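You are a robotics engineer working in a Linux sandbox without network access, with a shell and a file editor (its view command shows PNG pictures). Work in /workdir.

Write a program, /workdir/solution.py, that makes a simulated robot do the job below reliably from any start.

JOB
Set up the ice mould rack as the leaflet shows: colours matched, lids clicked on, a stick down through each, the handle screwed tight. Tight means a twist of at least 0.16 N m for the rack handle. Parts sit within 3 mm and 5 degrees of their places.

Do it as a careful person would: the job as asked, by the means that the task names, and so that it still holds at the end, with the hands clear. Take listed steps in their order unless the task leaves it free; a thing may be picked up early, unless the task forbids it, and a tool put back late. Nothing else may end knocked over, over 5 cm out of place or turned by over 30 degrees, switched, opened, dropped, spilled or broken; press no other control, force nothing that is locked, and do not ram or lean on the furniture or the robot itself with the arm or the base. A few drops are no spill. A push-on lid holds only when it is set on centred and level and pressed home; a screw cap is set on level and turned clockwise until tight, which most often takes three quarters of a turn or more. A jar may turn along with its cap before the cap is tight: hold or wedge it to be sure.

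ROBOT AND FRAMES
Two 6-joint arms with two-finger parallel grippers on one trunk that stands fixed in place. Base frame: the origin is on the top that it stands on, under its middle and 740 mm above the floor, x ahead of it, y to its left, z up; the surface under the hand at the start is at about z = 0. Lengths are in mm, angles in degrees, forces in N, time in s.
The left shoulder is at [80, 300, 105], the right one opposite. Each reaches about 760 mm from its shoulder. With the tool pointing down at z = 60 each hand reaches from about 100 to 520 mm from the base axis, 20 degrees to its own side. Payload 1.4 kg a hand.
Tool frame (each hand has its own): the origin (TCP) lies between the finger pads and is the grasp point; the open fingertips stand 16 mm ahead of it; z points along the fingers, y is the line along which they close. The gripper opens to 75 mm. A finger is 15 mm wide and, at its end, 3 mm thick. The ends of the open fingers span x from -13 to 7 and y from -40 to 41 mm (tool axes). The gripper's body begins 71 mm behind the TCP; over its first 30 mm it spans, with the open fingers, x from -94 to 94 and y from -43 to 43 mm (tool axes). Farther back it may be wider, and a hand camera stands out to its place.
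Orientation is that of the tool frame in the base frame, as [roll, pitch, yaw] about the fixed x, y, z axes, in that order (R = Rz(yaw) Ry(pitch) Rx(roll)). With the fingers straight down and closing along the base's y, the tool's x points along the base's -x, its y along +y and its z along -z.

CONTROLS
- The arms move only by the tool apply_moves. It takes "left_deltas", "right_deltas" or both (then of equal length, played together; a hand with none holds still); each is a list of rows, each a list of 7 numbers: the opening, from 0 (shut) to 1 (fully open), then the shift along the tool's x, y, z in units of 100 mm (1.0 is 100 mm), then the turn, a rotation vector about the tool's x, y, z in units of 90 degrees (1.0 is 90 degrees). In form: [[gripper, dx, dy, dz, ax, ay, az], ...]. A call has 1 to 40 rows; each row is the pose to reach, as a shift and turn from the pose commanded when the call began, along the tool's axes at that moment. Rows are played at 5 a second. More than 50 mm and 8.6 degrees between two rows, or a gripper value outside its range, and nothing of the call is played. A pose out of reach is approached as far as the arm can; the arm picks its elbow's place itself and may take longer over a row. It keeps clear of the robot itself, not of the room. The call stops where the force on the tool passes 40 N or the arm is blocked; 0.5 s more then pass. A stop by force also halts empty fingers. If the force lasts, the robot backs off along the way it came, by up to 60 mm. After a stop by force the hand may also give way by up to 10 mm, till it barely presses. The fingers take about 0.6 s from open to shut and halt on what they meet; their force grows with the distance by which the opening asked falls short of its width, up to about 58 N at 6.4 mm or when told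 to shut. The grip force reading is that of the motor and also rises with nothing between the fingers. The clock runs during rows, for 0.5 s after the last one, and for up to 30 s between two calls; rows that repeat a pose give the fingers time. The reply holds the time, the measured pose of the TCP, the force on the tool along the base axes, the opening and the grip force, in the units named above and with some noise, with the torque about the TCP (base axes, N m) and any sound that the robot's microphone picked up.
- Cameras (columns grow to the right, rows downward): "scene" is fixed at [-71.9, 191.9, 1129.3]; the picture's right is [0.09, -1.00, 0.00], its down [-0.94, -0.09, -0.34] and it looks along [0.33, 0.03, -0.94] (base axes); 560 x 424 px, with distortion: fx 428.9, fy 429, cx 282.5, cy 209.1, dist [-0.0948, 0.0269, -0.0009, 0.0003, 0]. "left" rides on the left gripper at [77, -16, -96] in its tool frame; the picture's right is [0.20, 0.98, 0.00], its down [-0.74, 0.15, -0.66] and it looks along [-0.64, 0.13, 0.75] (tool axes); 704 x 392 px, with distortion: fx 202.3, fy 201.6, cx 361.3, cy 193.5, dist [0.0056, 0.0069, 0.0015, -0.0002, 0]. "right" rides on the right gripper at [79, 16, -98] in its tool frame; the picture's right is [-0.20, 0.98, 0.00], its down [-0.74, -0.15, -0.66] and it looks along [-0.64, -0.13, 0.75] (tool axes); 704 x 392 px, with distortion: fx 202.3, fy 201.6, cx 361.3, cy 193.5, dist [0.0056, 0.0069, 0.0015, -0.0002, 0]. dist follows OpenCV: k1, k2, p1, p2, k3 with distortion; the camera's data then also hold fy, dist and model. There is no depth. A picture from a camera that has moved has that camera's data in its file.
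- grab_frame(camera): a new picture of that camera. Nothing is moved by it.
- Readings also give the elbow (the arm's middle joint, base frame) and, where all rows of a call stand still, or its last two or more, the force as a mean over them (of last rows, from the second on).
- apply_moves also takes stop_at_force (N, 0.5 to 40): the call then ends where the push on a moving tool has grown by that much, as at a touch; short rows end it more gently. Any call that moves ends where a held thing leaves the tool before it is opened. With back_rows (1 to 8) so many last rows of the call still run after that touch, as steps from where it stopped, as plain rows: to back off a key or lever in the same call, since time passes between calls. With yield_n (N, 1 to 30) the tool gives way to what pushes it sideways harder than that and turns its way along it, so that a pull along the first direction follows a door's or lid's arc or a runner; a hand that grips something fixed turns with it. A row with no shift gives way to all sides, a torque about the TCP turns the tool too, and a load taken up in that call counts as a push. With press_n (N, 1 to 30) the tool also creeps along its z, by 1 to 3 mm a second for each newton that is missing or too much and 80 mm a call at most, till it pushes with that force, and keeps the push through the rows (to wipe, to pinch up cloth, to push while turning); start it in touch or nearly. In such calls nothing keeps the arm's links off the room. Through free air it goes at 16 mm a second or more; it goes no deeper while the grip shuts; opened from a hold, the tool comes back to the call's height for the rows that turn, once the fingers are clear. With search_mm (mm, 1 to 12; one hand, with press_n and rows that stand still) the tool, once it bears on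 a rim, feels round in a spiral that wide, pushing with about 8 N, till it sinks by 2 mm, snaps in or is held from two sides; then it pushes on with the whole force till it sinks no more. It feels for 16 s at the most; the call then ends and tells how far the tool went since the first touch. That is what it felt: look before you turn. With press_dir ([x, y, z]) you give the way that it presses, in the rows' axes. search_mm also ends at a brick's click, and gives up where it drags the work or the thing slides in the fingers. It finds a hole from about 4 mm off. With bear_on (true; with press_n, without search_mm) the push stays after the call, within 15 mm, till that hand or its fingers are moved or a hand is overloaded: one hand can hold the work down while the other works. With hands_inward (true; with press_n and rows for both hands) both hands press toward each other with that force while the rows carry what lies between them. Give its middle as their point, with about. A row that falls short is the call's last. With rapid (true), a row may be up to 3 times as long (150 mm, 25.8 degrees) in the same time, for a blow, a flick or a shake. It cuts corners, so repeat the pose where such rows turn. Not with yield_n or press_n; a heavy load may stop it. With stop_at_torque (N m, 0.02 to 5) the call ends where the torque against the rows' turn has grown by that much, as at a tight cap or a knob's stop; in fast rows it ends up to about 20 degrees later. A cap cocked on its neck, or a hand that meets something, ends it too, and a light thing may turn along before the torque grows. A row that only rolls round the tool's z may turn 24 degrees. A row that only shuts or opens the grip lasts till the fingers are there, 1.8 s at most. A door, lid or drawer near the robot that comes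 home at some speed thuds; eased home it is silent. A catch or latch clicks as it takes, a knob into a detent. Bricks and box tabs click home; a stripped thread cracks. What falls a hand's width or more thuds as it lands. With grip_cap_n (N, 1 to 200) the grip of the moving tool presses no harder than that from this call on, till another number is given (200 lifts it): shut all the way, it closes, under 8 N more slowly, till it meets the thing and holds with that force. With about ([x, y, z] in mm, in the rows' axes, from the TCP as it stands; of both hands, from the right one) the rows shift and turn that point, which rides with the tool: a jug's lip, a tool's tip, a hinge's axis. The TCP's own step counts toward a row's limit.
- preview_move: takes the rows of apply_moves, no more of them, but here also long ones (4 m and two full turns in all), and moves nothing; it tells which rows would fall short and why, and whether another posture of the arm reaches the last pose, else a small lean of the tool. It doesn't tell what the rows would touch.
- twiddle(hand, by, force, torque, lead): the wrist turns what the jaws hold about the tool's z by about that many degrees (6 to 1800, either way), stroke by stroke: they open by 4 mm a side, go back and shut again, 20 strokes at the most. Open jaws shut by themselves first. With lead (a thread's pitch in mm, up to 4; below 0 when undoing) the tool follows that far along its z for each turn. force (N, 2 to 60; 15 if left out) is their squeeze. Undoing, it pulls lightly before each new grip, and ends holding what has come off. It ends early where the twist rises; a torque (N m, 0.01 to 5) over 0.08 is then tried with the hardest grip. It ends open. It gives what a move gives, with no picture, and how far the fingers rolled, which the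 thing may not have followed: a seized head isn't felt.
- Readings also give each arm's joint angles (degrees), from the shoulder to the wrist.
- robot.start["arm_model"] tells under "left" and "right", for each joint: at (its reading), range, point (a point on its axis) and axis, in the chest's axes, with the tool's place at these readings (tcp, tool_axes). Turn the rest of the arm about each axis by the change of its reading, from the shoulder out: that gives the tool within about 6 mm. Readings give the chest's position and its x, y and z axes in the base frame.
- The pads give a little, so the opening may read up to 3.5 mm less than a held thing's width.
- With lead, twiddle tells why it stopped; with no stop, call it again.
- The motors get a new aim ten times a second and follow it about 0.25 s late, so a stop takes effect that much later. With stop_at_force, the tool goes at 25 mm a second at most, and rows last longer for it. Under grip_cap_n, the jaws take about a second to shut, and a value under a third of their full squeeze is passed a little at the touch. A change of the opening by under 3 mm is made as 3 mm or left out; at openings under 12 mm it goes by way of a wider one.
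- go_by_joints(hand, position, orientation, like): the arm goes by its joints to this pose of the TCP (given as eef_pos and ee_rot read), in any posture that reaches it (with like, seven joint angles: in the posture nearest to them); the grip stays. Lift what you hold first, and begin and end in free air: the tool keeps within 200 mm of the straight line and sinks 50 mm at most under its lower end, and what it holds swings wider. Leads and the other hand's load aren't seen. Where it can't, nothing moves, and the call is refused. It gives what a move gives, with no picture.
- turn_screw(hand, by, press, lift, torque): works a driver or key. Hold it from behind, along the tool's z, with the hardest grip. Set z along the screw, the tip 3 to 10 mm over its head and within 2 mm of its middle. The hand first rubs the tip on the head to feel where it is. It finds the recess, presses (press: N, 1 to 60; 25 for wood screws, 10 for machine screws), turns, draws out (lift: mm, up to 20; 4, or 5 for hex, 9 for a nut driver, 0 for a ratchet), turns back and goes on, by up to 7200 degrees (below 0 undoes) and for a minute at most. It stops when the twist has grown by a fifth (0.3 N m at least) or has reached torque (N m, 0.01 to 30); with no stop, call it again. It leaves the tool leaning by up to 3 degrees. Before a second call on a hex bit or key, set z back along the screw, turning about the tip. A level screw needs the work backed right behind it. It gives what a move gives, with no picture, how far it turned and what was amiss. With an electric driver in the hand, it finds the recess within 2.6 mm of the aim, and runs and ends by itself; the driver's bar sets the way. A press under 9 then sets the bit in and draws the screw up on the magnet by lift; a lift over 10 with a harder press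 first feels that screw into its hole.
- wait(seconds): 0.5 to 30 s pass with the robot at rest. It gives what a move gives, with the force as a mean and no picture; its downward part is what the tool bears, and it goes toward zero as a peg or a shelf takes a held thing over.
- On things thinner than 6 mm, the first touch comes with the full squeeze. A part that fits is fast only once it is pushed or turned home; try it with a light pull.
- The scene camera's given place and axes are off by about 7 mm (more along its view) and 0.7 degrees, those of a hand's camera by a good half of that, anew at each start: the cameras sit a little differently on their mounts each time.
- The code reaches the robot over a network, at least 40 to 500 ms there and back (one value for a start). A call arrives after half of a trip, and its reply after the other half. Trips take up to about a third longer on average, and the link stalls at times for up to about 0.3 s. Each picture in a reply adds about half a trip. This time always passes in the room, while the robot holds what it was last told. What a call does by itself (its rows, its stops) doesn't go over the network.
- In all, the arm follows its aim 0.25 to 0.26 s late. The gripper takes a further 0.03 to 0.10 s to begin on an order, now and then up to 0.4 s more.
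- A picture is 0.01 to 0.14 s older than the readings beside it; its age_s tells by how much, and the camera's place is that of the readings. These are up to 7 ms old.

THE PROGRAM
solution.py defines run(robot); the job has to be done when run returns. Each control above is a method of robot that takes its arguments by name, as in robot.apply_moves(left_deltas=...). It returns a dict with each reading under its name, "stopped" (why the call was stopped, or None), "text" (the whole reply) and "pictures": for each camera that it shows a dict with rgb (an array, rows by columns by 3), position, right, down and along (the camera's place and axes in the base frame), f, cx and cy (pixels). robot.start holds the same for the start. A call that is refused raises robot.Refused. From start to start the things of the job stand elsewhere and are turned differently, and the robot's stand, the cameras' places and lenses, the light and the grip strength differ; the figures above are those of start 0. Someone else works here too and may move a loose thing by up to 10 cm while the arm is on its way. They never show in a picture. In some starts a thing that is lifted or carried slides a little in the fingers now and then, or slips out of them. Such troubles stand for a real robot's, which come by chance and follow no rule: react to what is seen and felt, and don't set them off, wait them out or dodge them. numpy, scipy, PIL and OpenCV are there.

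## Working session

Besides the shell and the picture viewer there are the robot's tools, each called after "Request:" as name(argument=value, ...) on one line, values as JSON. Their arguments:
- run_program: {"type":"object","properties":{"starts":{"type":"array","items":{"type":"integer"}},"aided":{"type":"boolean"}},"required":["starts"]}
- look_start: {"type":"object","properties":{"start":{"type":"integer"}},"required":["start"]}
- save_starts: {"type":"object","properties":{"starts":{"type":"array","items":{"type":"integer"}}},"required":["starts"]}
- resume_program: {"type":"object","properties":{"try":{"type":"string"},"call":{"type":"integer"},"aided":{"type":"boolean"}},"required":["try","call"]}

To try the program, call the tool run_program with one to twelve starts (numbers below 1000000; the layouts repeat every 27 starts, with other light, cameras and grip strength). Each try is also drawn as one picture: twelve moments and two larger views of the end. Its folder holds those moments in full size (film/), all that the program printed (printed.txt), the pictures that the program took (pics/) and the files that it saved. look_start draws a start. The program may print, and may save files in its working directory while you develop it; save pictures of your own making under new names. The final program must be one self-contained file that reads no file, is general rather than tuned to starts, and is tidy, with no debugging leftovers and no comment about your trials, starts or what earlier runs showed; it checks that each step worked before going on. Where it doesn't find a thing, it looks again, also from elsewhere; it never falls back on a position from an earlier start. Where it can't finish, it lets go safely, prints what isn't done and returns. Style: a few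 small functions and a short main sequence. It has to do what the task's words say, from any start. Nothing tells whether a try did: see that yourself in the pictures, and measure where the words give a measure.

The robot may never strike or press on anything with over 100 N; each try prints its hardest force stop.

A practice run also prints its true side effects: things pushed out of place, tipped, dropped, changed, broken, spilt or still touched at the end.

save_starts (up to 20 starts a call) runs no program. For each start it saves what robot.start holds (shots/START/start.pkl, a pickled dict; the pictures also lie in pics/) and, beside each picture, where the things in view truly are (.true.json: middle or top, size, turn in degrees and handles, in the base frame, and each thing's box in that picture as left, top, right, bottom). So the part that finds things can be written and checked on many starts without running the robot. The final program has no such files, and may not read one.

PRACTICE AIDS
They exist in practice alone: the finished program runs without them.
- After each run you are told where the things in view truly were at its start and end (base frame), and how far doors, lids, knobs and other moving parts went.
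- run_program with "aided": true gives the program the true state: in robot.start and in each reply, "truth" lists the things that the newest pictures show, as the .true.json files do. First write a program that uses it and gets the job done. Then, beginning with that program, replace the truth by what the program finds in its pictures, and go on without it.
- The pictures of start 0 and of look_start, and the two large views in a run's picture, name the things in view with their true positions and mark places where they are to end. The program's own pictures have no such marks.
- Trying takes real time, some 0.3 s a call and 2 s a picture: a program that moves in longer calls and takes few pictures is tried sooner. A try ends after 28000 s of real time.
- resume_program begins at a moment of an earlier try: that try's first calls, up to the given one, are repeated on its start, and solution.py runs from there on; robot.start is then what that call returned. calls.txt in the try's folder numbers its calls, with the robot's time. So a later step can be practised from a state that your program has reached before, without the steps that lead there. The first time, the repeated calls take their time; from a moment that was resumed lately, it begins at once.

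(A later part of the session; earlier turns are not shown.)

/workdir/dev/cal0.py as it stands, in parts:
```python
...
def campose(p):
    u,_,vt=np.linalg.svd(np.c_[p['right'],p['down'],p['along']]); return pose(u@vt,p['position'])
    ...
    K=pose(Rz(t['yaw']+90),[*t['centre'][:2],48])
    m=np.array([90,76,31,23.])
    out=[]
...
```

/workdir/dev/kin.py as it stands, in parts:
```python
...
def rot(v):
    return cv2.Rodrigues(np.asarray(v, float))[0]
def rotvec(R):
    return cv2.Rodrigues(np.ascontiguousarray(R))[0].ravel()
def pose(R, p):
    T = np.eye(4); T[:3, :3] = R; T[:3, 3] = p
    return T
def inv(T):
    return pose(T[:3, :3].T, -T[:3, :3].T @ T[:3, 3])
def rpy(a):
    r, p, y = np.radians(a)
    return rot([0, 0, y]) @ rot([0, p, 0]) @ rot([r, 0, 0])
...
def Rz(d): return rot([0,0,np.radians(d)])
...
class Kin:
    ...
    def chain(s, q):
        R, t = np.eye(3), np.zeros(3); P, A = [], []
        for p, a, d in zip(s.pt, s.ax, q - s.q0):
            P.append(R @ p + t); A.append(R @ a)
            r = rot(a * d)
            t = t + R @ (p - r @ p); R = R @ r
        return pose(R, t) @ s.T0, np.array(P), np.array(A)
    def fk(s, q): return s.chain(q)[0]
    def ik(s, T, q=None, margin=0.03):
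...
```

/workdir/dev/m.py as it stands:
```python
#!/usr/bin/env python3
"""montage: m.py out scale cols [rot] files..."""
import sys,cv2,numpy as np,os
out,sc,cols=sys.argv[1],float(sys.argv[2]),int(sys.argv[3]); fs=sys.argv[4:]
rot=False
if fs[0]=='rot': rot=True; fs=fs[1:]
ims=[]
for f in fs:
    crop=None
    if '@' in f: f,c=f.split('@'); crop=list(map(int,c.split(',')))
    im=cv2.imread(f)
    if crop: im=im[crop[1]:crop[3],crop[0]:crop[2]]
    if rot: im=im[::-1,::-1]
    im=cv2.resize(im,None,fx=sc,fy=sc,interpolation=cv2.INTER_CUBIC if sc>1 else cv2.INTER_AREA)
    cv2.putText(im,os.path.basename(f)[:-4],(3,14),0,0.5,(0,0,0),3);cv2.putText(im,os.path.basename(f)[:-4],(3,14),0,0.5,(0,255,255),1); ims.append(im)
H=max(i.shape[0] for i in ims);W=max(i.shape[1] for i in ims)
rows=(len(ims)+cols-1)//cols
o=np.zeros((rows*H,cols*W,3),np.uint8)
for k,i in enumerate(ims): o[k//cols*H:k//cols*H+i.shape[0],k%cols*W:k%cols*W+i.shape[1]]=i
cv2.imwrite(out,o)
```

```bash
cd /workdir; sed -i 's/m=np.array(\[90,76,31,23.\])/m=np.array([92,76,30.75,23.2])/' dev/cal0.py; python3 dev/cal0.py 005_start7 005_start0 005_start5 | cut -c1-150; cat > dev/cal1.py <<'E'
import pickle,sys,json; sys.path.insert(0,'dev')
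from cal0 import *
for run in sys.argv[1:]:
    st,K,L=pickle.load(open(f'dev/{run}.pkl','rb'))
    k=Kin(st,'left')
    cal=[e for e in L if e['tag']=='cal']
    M=[inv(e['T'])@campose(e['pic']) for e in cal]; M0=pose(M[0][:3,:3],np.mean([m[:3,3] for m in M],0))
    print(run,'mount',M0[:3,3],np.std([m[:3,3] for m in M],0))
    def raw(e):
        C0=campose(e['pic']); return np.r_[e['C'][:3,3]-C0[:3,3],np.degrees(rotvec(e['C'][:3,:3]@C0[:3,:3].T))]
    r=np.array([raw(e) for e in cal]); print(' raw mean',r.mean(0),'sd',r.std(0))
    def grav(q):
        F,P,A=k.chain(q); pts=[(P[1]+P[2])/2,(P[2]+P[3])/2,P[4],(P[5]+F[:3,3])/2]; ms=[1.2,1.0,.5,.9]; first=[1,2,3,5]
        return np.array([sum(m*np.cross(c-P[j],[0,0,-9.81])@A[j]/1000 for c,m,f in zip(pts,ms,first) if j<=f) for j in range(6)])
    for i,e in enumerate(L):
        e['g']=grav(e['q']); e['dir']=np.sign(e['q']-L[i-1]['q']) if i else np.zeros(6)
    def model(x,e,use):
        dq=np.radians(x[:6]+('g' in use)*x[6:12]*e['g']+('d' in use)*x[12:18]*e['dir']+('s' in use)*x[18:24]*np.tanh(e['g']/0.05)+('l' in use)*x[37:43]*(e['q']-[0,0,1.6,1.3,1.57,0]))
        return k.fk(e['q']+dq)@inv(k.fk(e['q']))@e['T']@pose(rot(np.radians(x[24:27])),x[27:30])@M0
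    def F(x,use,es):
        out=[]
        Kx=pose(Rz(x[30]),x[31:34])
        for e in es:
            C=inv(K)@e['C']; C[:3,3]*=1+x[34]; C=K@Kx@C; P=model(x,e,use)
            c=K[:3,3]; out+= [np.r_[(P@inv(C)@np.r_[c,1])[:3]-c,np.degrees(rotvec(P[:3,:3]@C[:3,:3].T))*3]]
        return np.array(out)
    pri=np.r_[[3]*6,[2]*6,[1]*6,[1]*6,[.5]*3,[3]*3,.5,.5,.5,5,.05,1,1,[2]*6]
    for use in ('','g','gd','gds','gdsl'):
        r=least_squares(lambda x:np.r_[F(x,use,cal).ravel(),x/pri*.5],np.zeros(43),loss='soft_l1',f_scale=1); x=r.x
        print(use,'resid sd',F(x,use,cal).std(0)/[1,1,1,3,3,3],'off',x[:6],'mount',x[24:30],'rack',x[30:35])
        print('    g',x[6:12],'d',x[12:18],'s',x[18:24],'l',x[37:43])
    if run.endswith('7'):
        print(np.c_[F(x,use,L[36:57])/[1,1,1,3,3,3],[e['T'][:3,3] for e in L[36:57]]])
E
python3 dev/cal1.py 005_start7 005_start0 005_start5
```

```text
005_start7 [91.98 30.74 23.19] 0.15647283630531822
[((507), (0.16)), ((469), (0.15)), ((422), (0.15)), ((559), (0.16)), ((478), (0.16)), ((490), (0.16)), ((458), (0.16)), ((444), (0.15)), ((530), (0.14
005_start0 [91.95 30.66 23.19] 0.18012512907739675
[((555), (0.19)), ((528), (0.2)), ((432), (0.2)), ((528), (0.17)), ((563), (0.19)), ((529), (0.2)), ((442), (0.17)), ((487), (0.17)), ((430), (0.19)),
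005_start5 [91.97 30.63 23.25] 0.17583275514297309
[((536), (0.19)), ((460), (0.21)), ((492), (0.2)), ((562), (0.18)), ((508), (0.18)), ((424), (0.18)), ((496), (0.17)), ((470), (0.18)), ((548), (0.21)
005_start7 mount [  78.12  -16.76 -100.3 ] [0.81 0.78 0.26]
 raw mean [ 2.13  1.31 -3.18 -0.03  0.18 -1.08] sd [1.2  2.5  0.99 0.38 0.34 0.14]
 resid sd [0.41 0.5  0.5  0.14 0.1  0.12] off [-0.48 -0.16 -0.34  0.8  -0.86 -1.36] mount [-0.36 -0.14  0.   -2.72  0.    1.54] rack [ 0.1  -0.87  0.42  2.61  0.01]
    g [ 0.  0. -0. -0. -0.  0.] d [-0. -0. -0.  0. -0. -0.] s [-0. -0.  0. -0.  0.  0.] l [0. 0. 0. 0. 0. 0.]
g resid sd [0.41 0.5  0.5  0.14 0.09 0.12] off [-0.51 -0.13 -0.5   0.76 -0.87 -1.36] mount [-0.37 -0.12  0.01 -2.43 -0.01  2.82] rack [ 0.11 -0.6   0.3   1.33  0.01]
    g [ 0.   -0.    0.02  0.11  0.23  0.74] d [-0.  0.  0. -0.  0.  0.] s [-0.  0. -0.  0. -0.  0.] l [0. 0. 0. 0. 0. 0.]
gd resid sd [0.34 0.35 0.48 0.13 0.09 0.09] off [-0.49  0.03 -0.61  0.88 -0.86 -1.32] mount [-0.36 -0.16  0.03 -2.75  0.06  2.33] rack [ 0.12 -0.37  0.17  2.51  0.01]
    g [-0.   -0.02  0.01  0.03  0.09 -0.35] d [-0.13 -0.    0.01 -0.02 -0.07 -0.  ] s [-0. -0. -0.  0.  0. -0.] l [0. 0. 0. 0. 0. 0.]
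gds resid sd [0.33 0.34 0.48 0.13 0.09 0.09] off [-0.49  0.03 -0.59  0.43 -0.86 -1.32] mount [-0.36 -0.16  0.03 -2.74  0.06  2.28] rack [ 0.11 -0.39  0.18  2.63  0.01]
    g [-0.   -0.02  0.01  0.01 -0.03 -1.67] d [-0.13 -0.    0.01 -0.02 -0.07  0.  ] s [ 0.    0.   -0.07  0.49  0.03  0.11] l [0. 0. 0. 0. 0. 0.]
gdsl resid sd [0.31 0.32 0.48 0.13 0.09 0.09] off [-0.48 -0.23 -0.01 -0.26 -0.86 -1.31] mount [-0.36 -0.11  0.03 -2.41  0.04  2.13] rack [ 0.12 -0.13  0.03 -0.5   0.01]
    g [ 0.    0.04  0.01  0.31  0.23 -1.62] d [-0.12 -0.01  0.   -0.03 -0.07  0.  ] s [-0.   -0.03 -0.    0.38  0.03  0.1 ] l [-0.   -0.11  0.25  0.71  0.21 -0.  ]
[[  0.49  -0.25   0.52  -0.1   -0.09  -0.16 259.1  151.1  168.9 ]
 [  0.18  -0.26   0.37  -0.06  -0.07  -0.17 259.4  150.7  169.2 ]
 [ -0.15  -0.32   0.28  -0.12   0.07  -0.2  260.3  150.4  169.4 ]
 [ -0.09  -0.69   0.14  -0.2    0.03  -0.27 261.5  150.   169.5 ]
 [  0.05  -0.12   0.38  -0.14   0.03  -0.09 262.4  149.3  169.8 ]
 [  0.51   0.24   0.19  -0.11  -0.01  -0.1  263.3  150.2  169.7 ]
 [  0.82   0.84   0.2   -0.08  -0.     0.15 263.   149.8  169.7 ]
 [  0.43   0.18   0.08  -0.14  -0.01  -0.08 262.9  149.7  169.7 ]
 [  0.11  -0.31   0.17  -0.2    0.05   0.02 262.5  149.   169.8 ]
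 [ -0.08  -0.67   0.24  -0.14   0.    -0.18 262.4  148.9  169.8 ]
 [  0.09  -0.13   0.3   -0.12  -0.01  -0.01 262.   148.6  169.8 ]
 [ -0.4   -0.31   0.23  -0.14   0.01  -0.14 261.2  149.3  169.3 ]
 [  0.04  -0.     0.23  -0.12  -0.03  -0.01 259.5  149.   168.8 ]
 [  0.12   0.05   0.3   -0.13  -0.02   0.   259.2  148.7  168.8 ]
 [ -0.45  -0.38   0.47  -0.05   0.02  -0.11 258.6  148.9  169.6 ]
 [  0.16  -0.14   0.58  -0.11  -0.02   0.04 257.2  148.4  169.4 ]
 [ -0.32  -1.04   0.59  -0.09  -0.03  -0.2  257.3  148.5  169.3 ]
 [  0.25  -0.37   0.53  -0.13  -0.02  -0.08 257.5  148.7  169.3 ]
 [  0.27  -0.39   0.55  -0.14  -0.02  -0.08 257.5  148.7  169.3 ]
 [  0.02  -0.32   0.37  -0.09  -0.    -0.11 257.5  149.3  169.1 ]
 [  0.37   0.34   0.24  -0.1    0.03   0.11 257.7  149.3  169.1 ]]
005_start0 mount [ 76.59 -16.29 -98.55] [0.74 0.79 0.25]
 raw mean [-11.62   3.37   2.65   0.12  -2.35  -4.29] sd [6.92 7.72 2.79 0.84 0.78 0.21]
 resid sd [0.37 0.55 0.53 0.21 0.13 0.13] off [ 0.38 -0.52  0.14 -1.71 -0.52 -4.04] mount [ 0.51 -0.27  0.13  9.94 -3.02 -7.65] rack [-0.22  5.96 -0.16  0.36  0.  ]
    g [ 0. -0. -0.  0. -0. -0.] d [ 0.  0.  0.  0.  0. -0.] s [ 0. -0. -0.  0.  0.  0.] l [0. 0. 0. 0. 0. 0.]
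g resid sd [0.37 0.52 0.44 0.21 0.15 0.13] off [ 0.48 -0.93  0.14 -1.65 -0.48 -3.99] mount [ 0.56 -0.26  0.13  9.23 -2.86 -8.59] rack [-0.27  4.51 -0.16  1.8  -0.  ]
    g [ 0.    0.06  0.05 -0.14 -0.08  0.34] d [-0.  0. -0.  0. -0. -0.] s [ 0.  0. -0.  0.  0.  0.] l [0. 0. 0. 0. 0. 0.]
gd resid sd [0.31 0.36 0.41 0.21 0.14 0.06] off [ 0.46 -0.83  0.2  -1.88 -0.49 -4.01] mount [ 0.56 -0.28  0.13  9.32 -2.81 -8.94] rack [-0.27  4.91 -0.15  1.34 -0.  ]
    g [-0.    0.06  0.07 -0.11 -0.1  -0.3 ] d [-0.13 -0.01 -0.    0.02 -0.04 -0.05] s [-0.  0.  0.  0.  0.  0.] l [0. 0. 0. 0. 0. 0.]
gds resid sd [0.31 0.33 0.36 0.2  0.13 0.06] off [ 0.45 -0.99  0.49 -2.6  -0.5  -4.03] mount [ 0.56 -0.29  0.14  9.36 -2.82 -8.91] rack [-0.28  4.95 -0.14  1.03 -0.  ]
    g [-0.    0.05  0.01 -0.05 -0.17 -0.17] d [-0.13 -0.   -0.01  0.02 -0.04 -0.05] s [ 0.    0.2   0.05  0.65  0.02 -0.01] l [0. 0. 0. 0. 0. 0.]
gdsl resid sd [0.32 0.32 0.39 0.19 0.13 0.07] off [ 0.54 -1.98  1.07 -1.81 -0.48 -4.03] mount [ 0.57 -0.33  0.14  8.35 -2.67 -9.68] rack [-0.36  3.42 -0.12  5.46 -0.01]
    g [ 0.    0.2  -0.17 -0.43 -0.31 -0.05] d [-0.12 -0.   -0.01  0.04 -0.04 -0.07] s [0.   0.2  0.12 0.6  0.02 0.03] l [-0.02 -1.48 -0.46 -1.07 -0.    0.05]
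005_start5 mount [  78.36  -15.95 -100.4 ] [0.5  0.48 0.24]
 raw mean [-2.92  0.54  0.03  1.27  0.23  0.62] sd [2.68 5.01 2.34 0.34 0.64 0.2 ]
 resid sd [0.42 0.45 0.36 0.15 0.12 0.11] off [ 0.74 -0.45 -0.06  1.38  1.4   0.54] mount [ 0.09 -0.48 -0.07  5.07  2.38 -3.76] rack [-0.59 -4.98  0.36  2.32  0.  ]
    g [ 0.  0. -0.  0.  0.  0.] d [-0.  0.  0. -0.  0.  0.] s [-0.  0. -0. -0. -0. -0.] l [0. 0. 0. 0. 0. 0.]
g resid sd [0.41 0.43 0.35 0.15 0.11 0.11] off [ 0.68 -0.32 -1.32  1.5   1.37  0.48] mount [ 0.07 -0.48 -0.07  5.32  2.36 -2.46] rack [-0.59 -4.42  0.35  1.7   0.01]
    g [ 0.   -0.    0.2   0.06  0.02  0.86] d [-0. -0.  0. -0.  0. -0.] s [-0. -0. -0. -0. -0.  0.] l [0. 0. 0. 0. 0. 0.]
gd resid sd [0.34 0.41 0.31 0.14 0.12 0.08] off [ 0.68 -0.29 -1.36  1.48  1.38  0.49] mount [ 0.08 -0.48 -0.06  5.25  2.43 -2.92] rack [-0.58 -4.3   0.36  2.1   0.  ]
    g [-0.    0.    0.2   0.01 -0.02  0.38] d [-0.08 -0.04  0.   -0.   -0.02 -0.02] s [ 0.  0. -0. -0.  0.  0.] l [0. 0. 0. 0. 0. 0.]
gds resid sd [0.33 0.4  0.31 0.14 0.11 0.08] off [ 0.68 -0.25 -1.24  0.79  1.38  0.5 ] mount [ 0.07 -0.49 -0.06  5.23  2.44 -2.93] rack [-0.57 -4.3   0.35  2.15  0.  ]
    g [-0.    0.    0.21 -0.02 -0.13 -1.04] d [-0.08 -0.03  0.   -0.   -0.02 -0.01] s [ 0.   -0.03 -0.14  0.7   0.02  0.11] l [0. 0. 0. 0. 0. 0.]
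gdsl resid sd [0.29 0.31 0.34 0.13 0.14 0.07] off [ 0.54 -0.82 -0.81  0.18  1.36  0.52] mount [ 0.04 -0.3  -0.04  7.36  2.25 -3.07] rack [-0.46 -2.09  0.31 -2.03  0.02]
    g [ 0.    0.22  0.06  0.26  0.88 -0.57] d [-0.07 -0.04 -0.01 -0.   -0.02 -0.05] s [ 0.   -0.09 -0.09  0.73  0.02  0.12] l [ 0.14 -0.98  0.97  0.74  0.94  0.05]
```

```bash
cd /workdir; for r in 0 7 5; do ls -l --time-style=full-iso runs/005_start$r/ | awk '{print $7,$9}' | cut -c1-8,19- | tr '\n' ' '; echo; done; cat > dev/fr.py <<'E'
import pickle,sys,json; sys.path.insert(0,'dev')
from cal0 import *
for run in sys.argv[1:]:
    st,K,L=pickle.load(open(f'dev/{run}.pkl','rb'))
    k=Kin(st,'left')
    M=np.array([(inv(e['T'])@campose(e['pic']))[:3,3] for e in L]); print(M[37:].std(0), (inv(pose(rpy(st['left_ee_rot']),st['left_eef_pos']))@campose(st['pictures']['left']))[:3,3],M[37:].mean(0))
    Mr=np.array([np.degrees(rotvec((inv(e['T'])@campose(e['pic']))[:3,:3]@(inv(L[-1]['T'])@campose(L[-1]['pic']))[:3,:3].T)) for e in L]); print(Mr[:36].std(0),Mr[37:].std(0))
    qc=np.array([k.ik(e['cmd'],e['q'],0) for e in L]); q=np.array([e['q'] for e in L])
    dq=np.degrees(qc[1:]-qc[:-1]); er=np.degrees(qc-q)[1:]
    for j in range(6):
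        for nm,sl in(('big',slice(0,36)),('step',slice(36,None))):
            d,e=dq[sl,j],er[sl,j]
            print(j,nm,'+: %.2f sd %.2f  -: %.2f sd %.2f'%(e[d>0].mean(),e[d>0].std(),e[d<0].mean(),e[d<0].std()),'range %.2f %.2f'%(e.min(),e.max()),end=' | ')
        print()
E
python3 dev/fr.py 005_start7 005_start0
```

```text
  00:00:00 calls.txt 17:42:33 film 00:00:00 film.png 17:42:24 log.pkl 17:42:10 pics 17:42:24 printed.txt 17:39:09 solution.py 
  00:00:00 calls.txt 17:42:12 film 00:00:00 film.png 17:42:04 log.pkl 17:41:49 pics 17:42:04 printed.txt 17:39:04 solution.py 
  00:00:00 calls.txt 17:42:28 film 00:00:00 film.png 17:42:20 log.pkl 17:42:05 pics 17:42:20 printed.txt 17:39:06 solution.py 
[0.16 0.19 0.16] [  79.35  -17.1  -100.48] [  78.1   -17.07 -100.44]
[0.06 0.04 0.06] [0.02 0.04 0.03]
0 big +: 0.30 sd 0.15  -: -0.13 sd 0.11 range -0.37 0.59 | 0 step +: 0.08 sd 0.14  -: -0.14 sd 0.16 range -0.41 0.30 | 
1 big +: 0.46 sd 0.18  -: -0.10 sd 0.11 range -0.30 0.86 | 1 step +: 0.18 sd 0.22  -: -0.15 sd 0.26 range -0.58 0.41 | 
2 big +: 0.26 sd 0.13  -: -0.67 sd 0.17 range -1.03 0.43 | 2 step +: 0.04 sd 0.22  -: -0.33 sd 0.19 range -0.58 0.42 | 
3 big +: 0.32 sd 0.15  -: -0.17 sd 0.16 range -0.56 0.59 | 3 step +: 0.14 sd 0.06  -: 0.12 sd 0.06 range 0.04 0.24 | 
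4 big +: 0.42 sd 0.12  -: -0.34 sd 0.15 range -0.65 0.62 | 4 step +: 0.19 sd 0.06  -: 0.18 sd 0.07 range 0.04 0.31 | 
5 big +: 0.36 sd 0.19  -: -0.21 sd 0.14 range -0.40 0.60 | 5 step +: 0.18 sd 0.20  -: -0.23 sd 0.21 range -0.50 0.42 | 
[0.17 0.16 0.11] [ 76.96 -16.72 -98.69] [ 76.28 -16.59 -98.77]
[0.06 0.04 0.06] [0.03 0.03 0.03]
0 big +: 0.28 sd 0.34  -: -0.36 sd 0.42 range -1.21 1.06 | 0 step +: 0.31 sd 0.12  -: 0.06 sd 0.20 range -0.33 0.51 | 
1 big +: 0.28 sd 0.26  -: -0.20 sd 0.26 range -0.65 0.68 | 1 step +: -0.13 sd 0.18  -: -0.41 sd 0.29 range -0.86 0.06 | 
2 big +: 0.29 sd 0.23  -: -0.58 sd 0.24 range -1.09 0.69 | 2 step +: 0.30 sd 0.31  -: 0.07 sd 0.20 range -0.22 0.84 | 
3 big +: 0.33 sd 0.40  -: -0.21 sd 0.25 range -0.69 1.37 | 3 step +: -0.08 sd 0.11  -: -0.13 sd 0.09 range -0.22 0.18 | 
4 big +: 0.16 sd 0.17  -: -0.47 sd 0.25 range -1.06 0.47 | 4 step +: 0.20 sd 0.07  -: 0.17 sd 0.08 range -0.02 0.32 | 
5 big +: 0.29 sd 0.28  -: -0.46 sd 0.45 range -1.39 0.98 | 5 step +: 0.08 sd 0.21  -: -0.28 sd 0.20 range -0.64 0.38 | 
```

```bash
cd /workdir; cat > dev/cal2.py <<'E'
import pickle,sys,json; sys.path.insert(0,'dev')
from cal0 import *
for run in sys.argv[1:]:
    st,K,L=pickle.load(open(f'dev/{run}.pkl','rb')); K2=K.copy(); K2[2,3]=50
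    k=Kin(st,'left')
    cal=L[:36]
    A=np.vstack([np.c_[e['T'][:3,:3],np.eye(3)] for e in cal]); b=np.concatenate([e['pic']['position']-e['T'][:3,3] for e in cal])
    x=np.linalg.lstsq(A,b,rcond=None)[0]; print(run,'pic = T*m+o',x,(A@x-b).std())
    d=np.array([k.fk(e['q'])[:3,3]-e['T'][:3,3] for e in cal]); print(' fk-T',d.mean(0),d.std(0))
    M0=inv(L[-1]['T'])@campose(L[-1]['pic']); M0[:3,3]=x[:3]; print(' M0',M0[:3,:3].T.ravel().round(4).tolist())
    for i,e in enumerate(L): e['dir']=np.sign(e['q']-L[i-1]['q']) if i else np.zeros(6); e['qc']=k.ik(e['cmd'],e['q'],0)
    def model(y,e,use):
        dq=np.radians(y[:6]+('d' in use)*y[12:18]*e['dir'])
        T=e['T']
        if 'p' in use: T=campose(e['pic']); T[:3,3]-=x[3:]; T=T@inv(M0)
        if 'q' in use: T=k.fk(e['q'])
        return k.fk(e['q']+dq)@inv(k.fk(e['q']))@T@pose(rot(np.radians(y[6:9])),y[9:12])@M0
    def F(y,use,es):
        out=[]; Kx=pose(Rz(y[18]),y[19:22])
        for e in es:
            C=K2@Kx@inv(K)@e['C']; P=model(y,e,use); c=K2[:3,3]
            out+= [np.r_[(P@inv(C)@np.r_[c,1])[:3]-c,np.degrees(rotvec(P[:3,:3]@C[:3,:3].T))*3]]
        return np.array(out)
    for z in (5,.1):
      pri=np.r_[[3]*6,[.5]*3,[5]*3,[1]*6,.5,z,z,z]
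      for use in ('d','pd','qd'):
        r=least_squares(lambda y:np.r_[F(y,use,cal).ravel(),y/pri*.5],np.zeros(22),loss='soft_l1',f_scale=1); y=r.x
        print(use,'sd',F(y,use,cal).std(0)/[1,1,1,3,3,3],'off',y[:6],'mount',y[6:12],'rack',y[18:])
E
python3 dev/cal2.py 005_start7 005_start0 005_start5
```

```text
005_start7 pic = T*m+o [ 78.64 -16.26 -98.07  -0.33  -0.75   2.44] 0.24036918374293778
 fk-T [0.01 0.07 0.07] [0.17 0.18 0.2 ]
 M0 [0.2009, 0.9796, -0.0001, -0.7399, 0.1516, -0.6554, -0.642, 0.1318, 0.7553]
d sd [0.33 0.35 0.5  0.13 0.08 0.09] off [-0.31 -0.28 -0.16  0.76 -0.86 -1.32] mount [-0.26 -0.16  0.03 -3.96 -0.46 -0.16] rack [-0.07 -2.04  0.25  1.18]
pd sd [0.36 0.38 0.51 0.15 0.08 0.06] off [-0.34 -0.33 -0.06  0.64 -0.89 -1.43] mount [-0.28 -0.06 -0.   -3.76 -0.6   0.14] rack [-0.09 -2.03  0.25  0.71]
qd sd [0.34 0.4  0.54 0.13 0.09 0.09] off [-0.27 -0.3  -0.02  0.63 -0.85 -1.28] mount [-0.27 -0.14  0.04 -3.96 -0.36 -0.46] rack [-0.08 -2.06  0.28  1.01]
d sd [0.36 0.49 0.51 0.13 0.08 0.1 ] off [-0.49  0.   -0.38  0.69 -0.86 -1.3 ] mount [-0.26 -0.15  0.04 -3.76 -0.49  1.2 ] rack [ 0.12 -0.14  0.08 -0.  ]
pd sd [0.38 0.54 0.52 0.15 0.09 0.07] off [-0.52 -0.03 -0.4   0.66 -0.88 -1.41] mount [-0.27 -0.05  0.01 -3.56 -0.61  1.43] rack [ 0.1  -0.14  0.08 -0.01]
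qd sd [0.39 0.54 0.56 0.13 0.09 0.1 ] off [-0.45 -0.   -0.3   0.59 -0.85 -1.27] mount [-0.27 -0.13  0.04 -3.76 -0.4   0.9 ] rack [ 0.11 -0.14  0.08 -0.01]
005_start0 pic = T*m+o [ 77.27 -16.   -96.57   0.35  -0.62   2.25] 0.2079817459602114
 fk-T [-0.04  0.05 -0.03] [0.16 0.17 0.2 ]
 M0 [0.2043, 0.9789, 0.0, -0.7377, 0.154, -0.6574, -0.6435, 0.1342, 0.7536]
d sd [0.28 0.39 0.46 0.21 0.13 0.07] off [ 0.31 -0.47  0.38 -2.   -0.52 -4.11] mount [  0.39  -0.33   0.09   9.1   -3.06 -10.  ] rack [-0.15  6.22  0.14 -2.13]
pd sd [0.18 0.31 0.41 0.19 0.13 0.05] off [ 0.32 -0.39  0.35 -1.99 -0.52 -4.04] mount [ 0.39 -0.39  0.11  9.07 -2.92 -9.9 ] rack [-0.15  6.44  0.14 -2.34]
qd sd [0.28 0.37 0.49 0.21 0.11 0.07] off [ 0.38 -0.45  0.31 -1.96 -0.5  -4.04] mount [ 0.39 -0.32  0.12  9.11 -3.06 -9.8 ] rack [-0.16  6.25 -0.07 -2.11]
d sd [0.41 0.39 0.67 0.21 0.13 0.06] off [ 0.49 -0.79  0.5  -1.78 -0.51 -4.08] mount [  0.39  -0.35   0.09   8.76  -2.98 -11.86] rack [-0.3   4.08 -0.04 -0.  ]
pd sd [0.3  0.41 0.6  0.2  0.13 0.05] off [ 0.49 -0.7   0.42 -1.73 -0.52 -3.99] mount [  0.39  -0.41   0.14   8.73  -2.81 -11.76] rack [-0.3   4.3  -0.04 -0.  ]
qd sd [0.43 0.38 0.68 0.22 0.11 0.07] off [ 0.51 -0.76  0.44 -1.76 -0.49 -4.01] mount [  0.4   -0.33   0.12   8.77  -2.97 -11.67] rack [-0.26  4.15 -0.04  0.  ]
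005_start5 pic = T*m+o [ 78.64 -16.32 -98.17  -0.15   0.7    2.25] 0.2273052161872876
 fk-T [-0.1   0.03 -0.12] [0.18 0.19 0.23]
 M0 [0.2031, 0.9792, -0.0002, -0.7375, 0.1529, -0.6578, -0.6441, 0.1337, 0.7532]
d sd [0.32 0.41 0.35 0.15 0.12 0.08] off [ 0.22 -0.53  0.01  1.4   1.39  0.44] mount [ 0.07 -0.41 -0.02  4.44  2.78 -6.1 ] rack [-0.1  -5.23  2.54  1.43]
pd sd [0.26 0.35 0.26 0.14 0.12 0.06] off [ 0.24 -0.51  0.09  1.36  1.37  0.47] mount [ 0.07 -0.51 -0.04  4.26  2.92 -6.71] rack [-0.1  -5.3   2.58  1.57]
qd sd [0.34 0.39 0.36 0.14 0.12 0.08] off [ 0.21 -0.56 -0.1   1.51  1.41  0.42] mount [ 0.09 -0.4  -0.03  4.5   2.68 -6.41] rack [-0.1  -5.56  2.65  2.21]
d sd [0.38 0.66 0.37 0.15 0.13 0.08] off [ 0.72 -0.18 -0.23  1.27  1.39  0.42] mount [ 0.05 -0.39 -0.02  4.71  2.81 -4.51] rack [-0.62 -3.71  0.05 -0.01]
pd sd [0.37 0.59 0.28 0.13 0.13 0.07] off [ 0.75 -0.18 -0.13  1.23  1.36  0.44] mount [ 0.05 -0.49 -0.06  4.52  2.93 -5.03] rack [-0.62 -3.85  0.05 -0.01]
qd sd [0.39 0.64 0.4  0.14 0.13 0.08] off [ 0.72 -0.23 -0.2   1.26  1.41  0.41] mount [ 0.08 -0.39 -0.03  4.81  2.69 -4.65] rack [-0.62 -3.99  0.05 -0.01]
```

```bash
mkdir -p /workdir/dev/src; cd /workdir; cat > dev/src/a_geo.py <<'E'
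import numpy as np
import cv2
from scipy.optimize import least_squares

X, Y, Z = np.eye(3)
DOWN = np.diag([-1.0, 1.0, -1.0])


def unit(v):
    v = np.asarray(v, float)
    return v / (np.linalg.norm(v, axis=-1, keepdims=True) + 1e-12)


def spin(axis, degrees):
    """Rotation (or a stack of them) about a unit axis."""
    a = np.radians(np.asarray(degrees, float))[..., None, None]
    k = np.cross(np.eye(3), axis)
    return np.eye(3) + np.sin(a) * k + (1 - np.cos(a)) * (k @ k)


def rot(degrees):
    """Rotation from a rotation vector in degrees."""
    return cv2.Rodrigues(np.radians(np.asarray(degrees, float)))[0]


def rotvec(R):
    return np.degrees(cv2.Rodrigues(np.ascontiguousarray(R[:3, :3]))[0].ravel())


def pose(R=np.eye(3), p=(0, 0, 0)):
    R, p = np.asarray(R, float), np.asarray(p, float)
    T = np.zeros(np.broadcast_shapes(R.shape[:-2], p.shape[:-1]) + (4, 4))
    T[..., :3, :3], T[..., :3, 3], T[..., 3, 3] = R, p, 1
    return T


def shift(*p):
    return pose(p=p if len(p) == 3 else p[0])


def inv(T):
    return np.linalg.inv(T)


def apply(T, points):
    return np.asarray(points, float) @ np.swapaxes(T[..., :3, :3], -1, -2) + (T[:3, 3] if T.ndim == 2 else T[..., None, :3, 3])


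def nudged(T, x):
    """T shifted by x[:3] and turned by x[3:], both in its own axes."""
    return T @ pose(rot(x[3:]), x[:3])


def gap(A, B):
    """The step from A to B in A's axes, as nudged takes it."""
    D = inv(A) @ B
    return np.r_[D[:3, 3], rotvec(D)]


def heading(v):
    return np.degrees(np.arctan2(v[..., 1], v[..., 0]))


def wrap(degrees, period=360):
    return (degrees + period / 2) % period - period / 2


def circle(radius, z=0.0, n=48):
    a = np.arange(n) * 2 * np.pi / n
    return np.c_[radius * np.cos(a), radius * np.sin(a), np.full(n, float(z))]


# The arm: shoulder offset, upper arm, forearm, wrist link, and the TCP seen from the wrist.
SHOULDER, UPPER, FOREARM, WRIST, REACH = 20.0, 264.0, np.array([245.0, 0, 60]), 74.0, np.array([44.0, 0, 166.3])
LIMITS = np.array([[-145, 145], [-88, 118], [2, 175], [-88, 88], [-88, 88], [-118, 118]], float)


def forward(base, q):
    """Tool pose for joint angles q (any leading shape)."""
    q = np.moveaxis(np.asarray(q, float), -1, 0)
    fore = q[1] + q[2] - 90
    wrist = SHOULDER * X + spin(Y, q[1]) @ (UPPER * Z) + spin(Y, fore) @ FOREARM + spin(Y, fore + q[3]) @ (WRIST * X)
    yaw = spin(Z, q[0])
    R = yaw @ spin(Y, fore + q[3]) @ spin(Z, q[4]) @ spin(X, q[5]) @ spin(Y, 90)
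    return pose(R, base + (yaw @ wrist[..., None])[..., 0] + R @ REACH)


def inverse(base, T):
    """Joint angles for tool poses T; NaN where the arm is too short."""
    wrist = T[..., :3, 3] - T[..., :3, :3] @ REACH - base
    yaw = heading(wrist)
    R = spin(Z, -yaw) @ T[..., :3, :3]
    pitch = np.degrees(np.arctan2(-R[..., 2, 2], R[..., 0, 2]))
    side = np.degrees(np.arcsin(np.clip(R[..., 1, 2], -1, 1)))
    rest = spin(Z, -side) @ spin(Y, -pitch) @ R
    r = np.hypot(wrist[..., 0], wrist[..., 1]) - SHOULDER - WRIST * np.cos(np.radians(pitch))
    z = wrist[..., 2] + WRIST * np.sin(np.radians(pitch))
    d, fore = np.hypot(r, z), np.linalg.norm(FOREARM)
    with np.errstate(invalid="ignore"):
        upper = np.degrees(np.arctan2(r, z) - np.arccos((d * d + UPPER ** 2 - fore ** 2) / (2 * d * UPPER)))
        elbow = np.degrees(np.arccos((d * d - UPPER ** 2 - fore ** 2) / (2 * UPPER * fore)) + np.arctan2(FOREARM[2], FOREARM[0]))
    roll = np.degrees(np.arctan2(rest[..., 2, 1], rest[..., 1, 1]))
    return np.stack([yaw, upper, elbow, wrap(pitch - upper - elbow + 90), side, roll], -1)


def slack(q):
    """Degrees left to the nearest joint limit; negative when out of reach."""
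    return np.nan_to_num(np.minimum(q - LIMITS[:, 0], LIMITS[:, 1] - q), nan=-99).min(-1)


def leaning(azimuth, tilt, roll=0.0, side=0.0):
    """Tool axes: fingers down, leaning by tilt toward the azimuth and by side across it, then rolled."""
    return spin(Z, azimuth) @ spin(Y, -np.asarray(tilt)) @ spin(X, side) @ spin(Z, roll) @ DOWN
E
cat > dev/t0.py <<'E'
import pickle,sys; exec(open('dev/src/a_geo.py').read())
np.set_printoptions(precision=2,suppress=True,linewidth=200)
d=pickle.load(open('runs/005_start7/log.pkl','rb'))
b=np.array([60,300,105.])
T=np.array([e['T'] for e in d['log']]); q=inverse(b,T); qr=np.degrees([e['q'] for e in d['log']])
print(np.abs(forward(b,q)-T).max()); print(q[:3],qr[:3]); qq=qr*[-1,1,1,1,1,-1]-[0,0,0,0,90,0]; print((q-qq).mean(0),(q-qq).std(0))
for s in range(0,40,4):
    d=pickle.load(open(f'shots/{s}/start.pkl','rb')); m=d['arm_model']; print(m['left']['point'][0],m['right']['point'][0],d['chest axes'],np.linalg.norm(np.diff(m['left']['point'],axis=0),axis=1))
E
python3 dev/t0.py
cat > dev/x_mot.py <<'E'
import pickle, time, os
LOG=[]
OUT=open('out.txt','w')
def say(*a): print(*a,file=OUT,flush=True)
np.set_printoptions(precision=2,suppress=True,linewidth=200)
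class Arm:
    def __init__(s, robot, hand):
        s.robot, s.hand = robot, hand
        s.base=np.array([60,300 if hand=='left' else -300,105.])
        s.take(robot.start); s.cmd = s.T.copy(); s.grip=1.0
    def take(s, o):
        h=s.hand; s.o=o; r,p,y=o[h+'_ee_rot']
        s.T = pose(spin(Z,y)@spin(Y,p)@spin(X,r), o[h+'_eef_pos']); s.q=inverse(s.base,s.T)
    def play(s, Ts, grip=None, **kw):
        if grip is not None: s.grip=grip
        for i in range(0,len(Ts),40):
            rows=[[s.grip,*map(float,gap(s.cmd,T)/([100]*3+[90]*3))] for T in Ts[i:i+40]]
            o=s.robot.apply_moves(**{s.hand+'_deltas':rows},**kw)
            s.take(o); s.cmd=Ts[i:i+40][-1].copy()
            if o['stopped'] or 'reach' in o['text'] or 'short' in o['text']: say('STOP',o['stopped'],o['text'].split('\n')[-3:]); s.cmd=s.T.copy(); break
        return o
    def joint(s,T,grip=None,tail=()):
        q0=inverse(s.base,s.cmd); q1=inverse(s.base,T)
        if slack(q1)<1: say('no ik',T[:3,3],q1); return None
        n=1
        while True:
            Ts=forward(s.base,q0+(q1-q0)*np.arange(0,n+1)[:,None]/n)
            if all(np.linalg.norm(g[:3])<45 and np.linalg.norm(g[3:])<8 for g in [gap(a,b) for a,b in zip(Ts,Ts[1:])]): break
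            n+=1
        return s.play(list(Ts[1:])+[forward(s.base,q1+t) for t in tail],grip)
    def pic(s,tag='',cam=None,other=None):
        p=s.robot.grab_frame(camera=cam or s.hand)['pictures'][cam or s.hand]
        LOG.append(dict(tag=tag,hand=s.hand,cam=cam or s.hand,pic=p,T=s.T.copy(),grip=s.o[s.hand+'_grip_width'],other=None if other is None else (other.T.copy(),other.o[other.hand+'_grip_width'])))
    def polar(s,r,az,z,tilt=0,roll=0,side=0):
        return pose(leaning(az,tilt,roll,side),np.r_[s.base[:2],0]+spin(Z,az)@[r,0,z])
    def at(s,p,tilt=0,roll=0,side=0):
        d=np.array(p[:2])-s.base[:2]
        return s.polar(np.hypot(*d),heading(d),p[2],tilt,roll,side)
    def rise(s):
        q=s.q; T=s.at([*s.T[:2,3],s.T[2,3]+40],10); s.joint(T)
    def calviews(s,rack,n):
        rng=np.random.default_rng(0); N=6000
        az=heading(rack-s.base)+rng.uniform(-25,25,N)
        R=leaning(az,rng.uniform(0,40,N),rng.uniform(-105,105,N),rng.uniform(-25,25,N))
        ray=unit(np.c_[rng.uniform(-.45,-.15,N),rng.uniform(-.3,.3,N),np.ones(N)])
        dist=rng.uniform(200,420,N)
        T=pose(R,rack-(R@(ray*dist[:,None]+[77,0,-96])[...,None])[...,0]); q=inverse(s.base,T)
        pts=apply(T,[[0,0,16],[100,0,-96],[-94,43,-71],[-94,-43,-71],[0,60,-60],[0,-60,-60]])
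        r=np.hypot(*(T[:,:2,3]-s.base[:2]).T)
        ok=(slack(q)>4)&(pts[...,2].min(1)>145)&(pts[...,0].max(1)<480)&(r>170)
        ok&=dist<dist[ok].min()+90
        q=q[ok]; T=T[ok]; w=q/[15,25,25,15,15,40]; sel=[0]
        for _ in range(n): sel.append(np.argmax(np.min([np.linalg.norm(w-w[i],axis=1) for i in sel],0)))
        return sorted(T[sel[1:]],key=lambda T:inverse(s.base,T)[5])
def save(robot):
    pickle.dump(dict(start=dict(robot.start),log=LOG),open('log.pkl','wb'))
E
cat > dev/e2.py <<'E'
def run(robot):
    say(os.getcwd(),os.path.exists('/workdir/dev/e2.py'),os.cpu_count())
    L,R=Arm(robot,'left'),Arm(robot,'right')
    rack=np.array([t for t in robot.start['truth'] if 'rack' in t['name']][0]['centre']); rack[2]=50
    rng=np.random.default_rng(1)
    L.rise(); R.rise()
    T=L.polar(250,0,200,20); L.joint(T)
    R_=T[:3,:3]; o=robot.go_by_joints(hand='left',position=T[:3,3].tolist(),orientation=[180,20,180]); L.take(o); L.cmd=T; say('gbj',gap(T,L.T))
    sg=np.array([1,1,-1,1,1,1.])
    modes={'plain':[], 'rep':[0,0], 'd6':[sg*a for a in (.8,-.65,.5,-.4,.3,-.2,0)], 'd4':[sg*a for a in (.8,-.6,.4,0)],'d8':[sg*a for a in (1.2,-1,.8,-.7,.6,-.5,.4,-.3,0)],'dd':[sg*a for a in (.7,.7,-.55,-.55,.4,.4,-.25,-.25,0)]}
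    for m,tail in modes.items():
        E=[];P=[]
        for i in range(10):
            T=L.polar(250+rng.uniform(-30,30),rng.uniform(-8,8),180+rng.uniform(-20,20),20+rng.uniform(-5,5),rng.uniform(-8,8),rng.uniform(-5,5))
            L.joint(T,tail=tail); E.append(L.q-inverse(L.base,T)); P.append(L.T[:3,3]-T[:3,3])
        say(m,np.mean(E,0),np.std(E,0),np.mean(P,0),np.std(P,0))
    for T in L.calviews(rack,10): L.joint(T); L.pic('cal')
    L.joint(L.polar(220,60,220,20))
    for T in R.calviews(rack,10): R.joint(T); R.pic('cal')
    R.joint(R.polar(230,60,250,45))
    for roll in (-110,-70,-30,10,50,90):
        L.joint(L.at([215,60,145],0,roll)); R.pic('grip',other=L)
    for tilt,roll in ((35,0),(35,-60),(35,60)):
        L.joint(L.at([215,60,135],tilt,roll)); R.pic('grip',other=L)
    L.joint(L.at([215,60,145],0,10),grip=0); L.play([L.cmd]*3); R.pic('grip',other=L); L.pic('shut')
    L.play([L.cmd]*3,grip=.5); L.pic('half');L.play([L.cmd]*3,grip=1); L.pic('open')
    L.joint(L.polar(220,0,220,20))
    L.joint(L.polar(330,62,140,0)); L.pic('handle')
    for r,az,z,roll in ((420,62,80,0),(430,60,60,-60),(430,64,60,60),(400,62,45,0)):
        L.joint(L.polar(r,az,z,0,roll)); L.pic('handle')
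    save(robot)
E
cat > dev/b.sh <<'E'
#!/bin/bash
cd /workdir; cat dev/src/a_geo.py dev/x_mot.py dev/$1.py > solution.py
E
dev/b.sh e2
```

```text
2.8421709430404007e-13
[[-15.35 -30.59 123.7   58.7    0.46  31.23]
 [-55.58 -35.84 113.77  74.79   7.65  53.57]
 [-31.79  -2.16 101.92  68.07 -10.55  56.56]] [[ 15.4 -30.5 123.6  58.7  90.5 -31.2]
 [ 55.6 -35.8 113.8  74.8  97.6 -53.6]
 [ 31.8  -2.1 101.9  68.1  79.5 -56.5]]
[-0.01  0.   -0.01  0.01  0.01 -0.  ] [0.05 0.05 0.05 0.04 0.04 0.05]
[60.0, 300.0, -40.9] [60.0, -300.0, -40.9] [[1.0, 0.0, 0.0], [0.0, 1.0, 0.0], [0.0, 0.0, 1.0]] [ 45.53   0.   264.06 252.22  83.9   52.99]
[60.0, 300.0, -40.9] [60.0, -300.0, -40.9] [[1.0, 0.0, 0.0], [0.0, 1.0, 0.0], [0.0, 0.0, 1.0]] [ 45.53   0.   264.1  252.22  83.95  52.94]
[60.0, 300.0, -40.9] [60.0, -300.0, -40.9] [[1.0, 0.0, 0.0], [0.0, 1.0, 0.0], [0.0, 0.0, 1.0]] [ 45.53   0.   264.07 252.25  83.86  52.95]
[60.0, 300.0, -40.9] [60.0, -300.0, -40.9] [[1.0, 0.0, 0.0], [0.0, 1.0, 0.0], [0.0, 0.0, 1.0]] [ 45.53   0.   264.06 252.23  83.95  52.94]
[60.0, 300.0, -40.9] [60.0, -300.0, -40.9] [[1.0, 0.0, 0.0], [0.0, 1.0, 0.0], [0.0, 0.0, 1.0]] [ 45.53   0.   264.   252.18  83.87  53.08]
[60.0, 300.0, -40.9] [60.0, -300.0, -40.9] [[1.0, 0.0, 0.0], [0.0, 1.0, 0.0], [0.0, 0.0, 1.0]] [ 45.53   0.   264.06 252.26  83.9   52.95]
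[60.0, 300.0, -40.9] [60.0, -300.0, -40.9] [[1.0, 0.0, 0.0], [0.0, 1.0, 0.0], [0.0, 0.0, 1.0]] [ 45.53   0.   264.02 252.25  83.82  52.93]
[60.0, 300.0, -40.9] [60.0, -300.0, -40.9] [[1.0, 0.0, 0.0], [0.0, 1.0, 0.0], [0.0, 0.0, 1.0]] [ 45.53   0.   264.02 252.26  83.9   52.9 ]
[60.0, 300.0, -40.9] [60.0, -300.0, -40.9] [[1.0, 0.0, 0.0], [0.0, 1.0, 0.0], [0.0, 0.0, 1.0]] [ 45.53   0.   264.01 252.26  83.81  52.94]
[60.0, 300.0, -40.9] [60.0, -300.0, -40.9] [[1.0, 0.0, 0.0], [0.0, 1.0, 0.0], [0.0, 0.0, 1.0]] [ 45.53   0.   264.03 252.28  83.86  52.95]
```

Request:
run_program(starts=[0], aided=true)

```text
start 0: the program ran to its end; ended at 252 s after 143 calls; force stops 0; side effects: none; picture: runs/006_start0/film.png
truly, at the start (base frame, mm): ice mould rack middle [298.0, 258.0, 31.0], turned -89.0 degrees; purple ice mould middle [323.0, 515.0, 43.0], turned -90.0 degrees; lolly stick middle [395.0, 75.0, 65.0], turned -90.0 degrees; purple ice mould middle [403.0, 586.0, 43.0], turned -55.0 degrees; lolly stick middle [395.0, 39.0, 65.0], turned -90.0 degrees; orange ice mould middle [57.0, 478.0, 35.0], turned 56.0 degrees; lolly stick middle [395.0, 3.0, 65.0], turned -90.0 degrees; orange ice mould middle [317.0, 441.0, 43.0], turned 131.0 degrees; lolly stick middle [395.0, -33.0, 65.0], turned -90.0 degrees; green ice mould middle [165.0, 375.0, 21.0], turned -76.0 degrees; lolly stick middle [395.0, -69.0, 65.0], turned -90.0 degrees; green ice mould middle [558.0, 547.0, 35.0], turned 142.0 degrees; lolly stick middle [395.0, -105.0, 65.0], turned -90.0 degrees; purple mould lid middle [224.0, -41.0, 21.0], turned 102.0 degrees; purple mould lid middle [323.0, -15.0, 21.0], turned -90.0 degrees; orange mould lid middle [200.0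, 84.0, 18.0], turned -6.0 degrees
truly, at the end (base frame, mm): ice mould rack middle [298.0, 258.0, 31.0], turned -89.0 degrees; purple ice mould middle [323.0, 515.0, 43.0], turned -90.0 degrees; lolly stick middle [395.0, 75.0, 65.0], turned -90.0 degrees; purple ice mould middle [403.0, 586.0, 43.0], turned -55.0 degrees; lolly stick middle [395.0, 39.0, 65.0], turned -90.0 degrees; orange ice mould middle [57.0, 478.0, 35.0], turned 56.0 degrees; lolly stick middle [395.0, 3.0, 65.0], turned -90.0 degrees; orange ice mould middle [317.0, 441.0, 43.0], turned 131.0 degrees; lolly stick middle [395.0, -33.0, 65.0], turned -90.0 degrees; green ice mould middle [165.0, 375.0, 21.0], turned -76.0 degrees; lolly stick middle [395.0, -69.0, 65.0], turned -90.0 degrees; green ice mould middle [558.0, 547.0, 35.0], turned 142.0 degrees; lolly stick middle [395.0, -105.0, 65.0], turned -90.0 degrees; purple mould lid middle [224.0, -41.0, 21.0], turned 102.0 degrees; purple mould lid middle [323.0, -15.0, 21.0], turned -90.0 degrees; orange mould lid middle [200.0, 84.0, 18.0], turned -6.0 degrees
```

```bash
cd /workdir; R=$(ls -d runs/*start0 | tail -1); echo $R; cat $R/out.txt; F=($(ls $R/pics/*.png)); echo ${#F[@]}; dev/m.py dev/a.png 0.85 3 rot ${F[@]: -18:10} ${F[@]: -5:5}
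```

```text
runs/006_start0
/workdir/runs/006_start0 True 2
gbj [ 0.18 -0.9   3.13 -0.03  0.3  -0.09]
plain [-0.1   0.13 -0.13  0.13  0.11 -0.16] [0.33 0.52 0.65 0.36 0.29 0.42] [ 0.12 -0.23  0.09] [2.09 1.53 1.49]
rep [-0.22  0.25 -0.37  0.2   0.05 -0.27] [0.33 0.57 0.72 0.42 0.27 0.3 ] [ 0.71 -1.01  0.71] [1.68 1.35 1.64]
d6 [ 0.05  0.17 -0.05 -0.03 -0.   -0.08] [0.1  0.24 0.26 0.17 0.09 0.14] [ 0.49  0.21 -0.45] [1.4  0.42 0.87]
d4 [-0.04  0.06  0.03  0.1   0.05  0.04] [0.18 0.18 0.34 0.16 0.17 0.17] [-0.5  -0.03 -0.43] [0.77 0.47 1.08]
d8 [ 0.02  0.02  0.03  0.01 -0.04  0.  ] [0.05 0.14 0.17 0.11 0.08 0.14] [-0.11 -0.04 -0.24] [0.85 0.31 0.73]
dd [ 0.13 -0.04  0.13  0.02 -0.11  0.01] [0.21 0.13 0.13 0.11 0.12 0.23] [-0.53  0.26 -0.49] [0.68 0.77 0.62]
41
```

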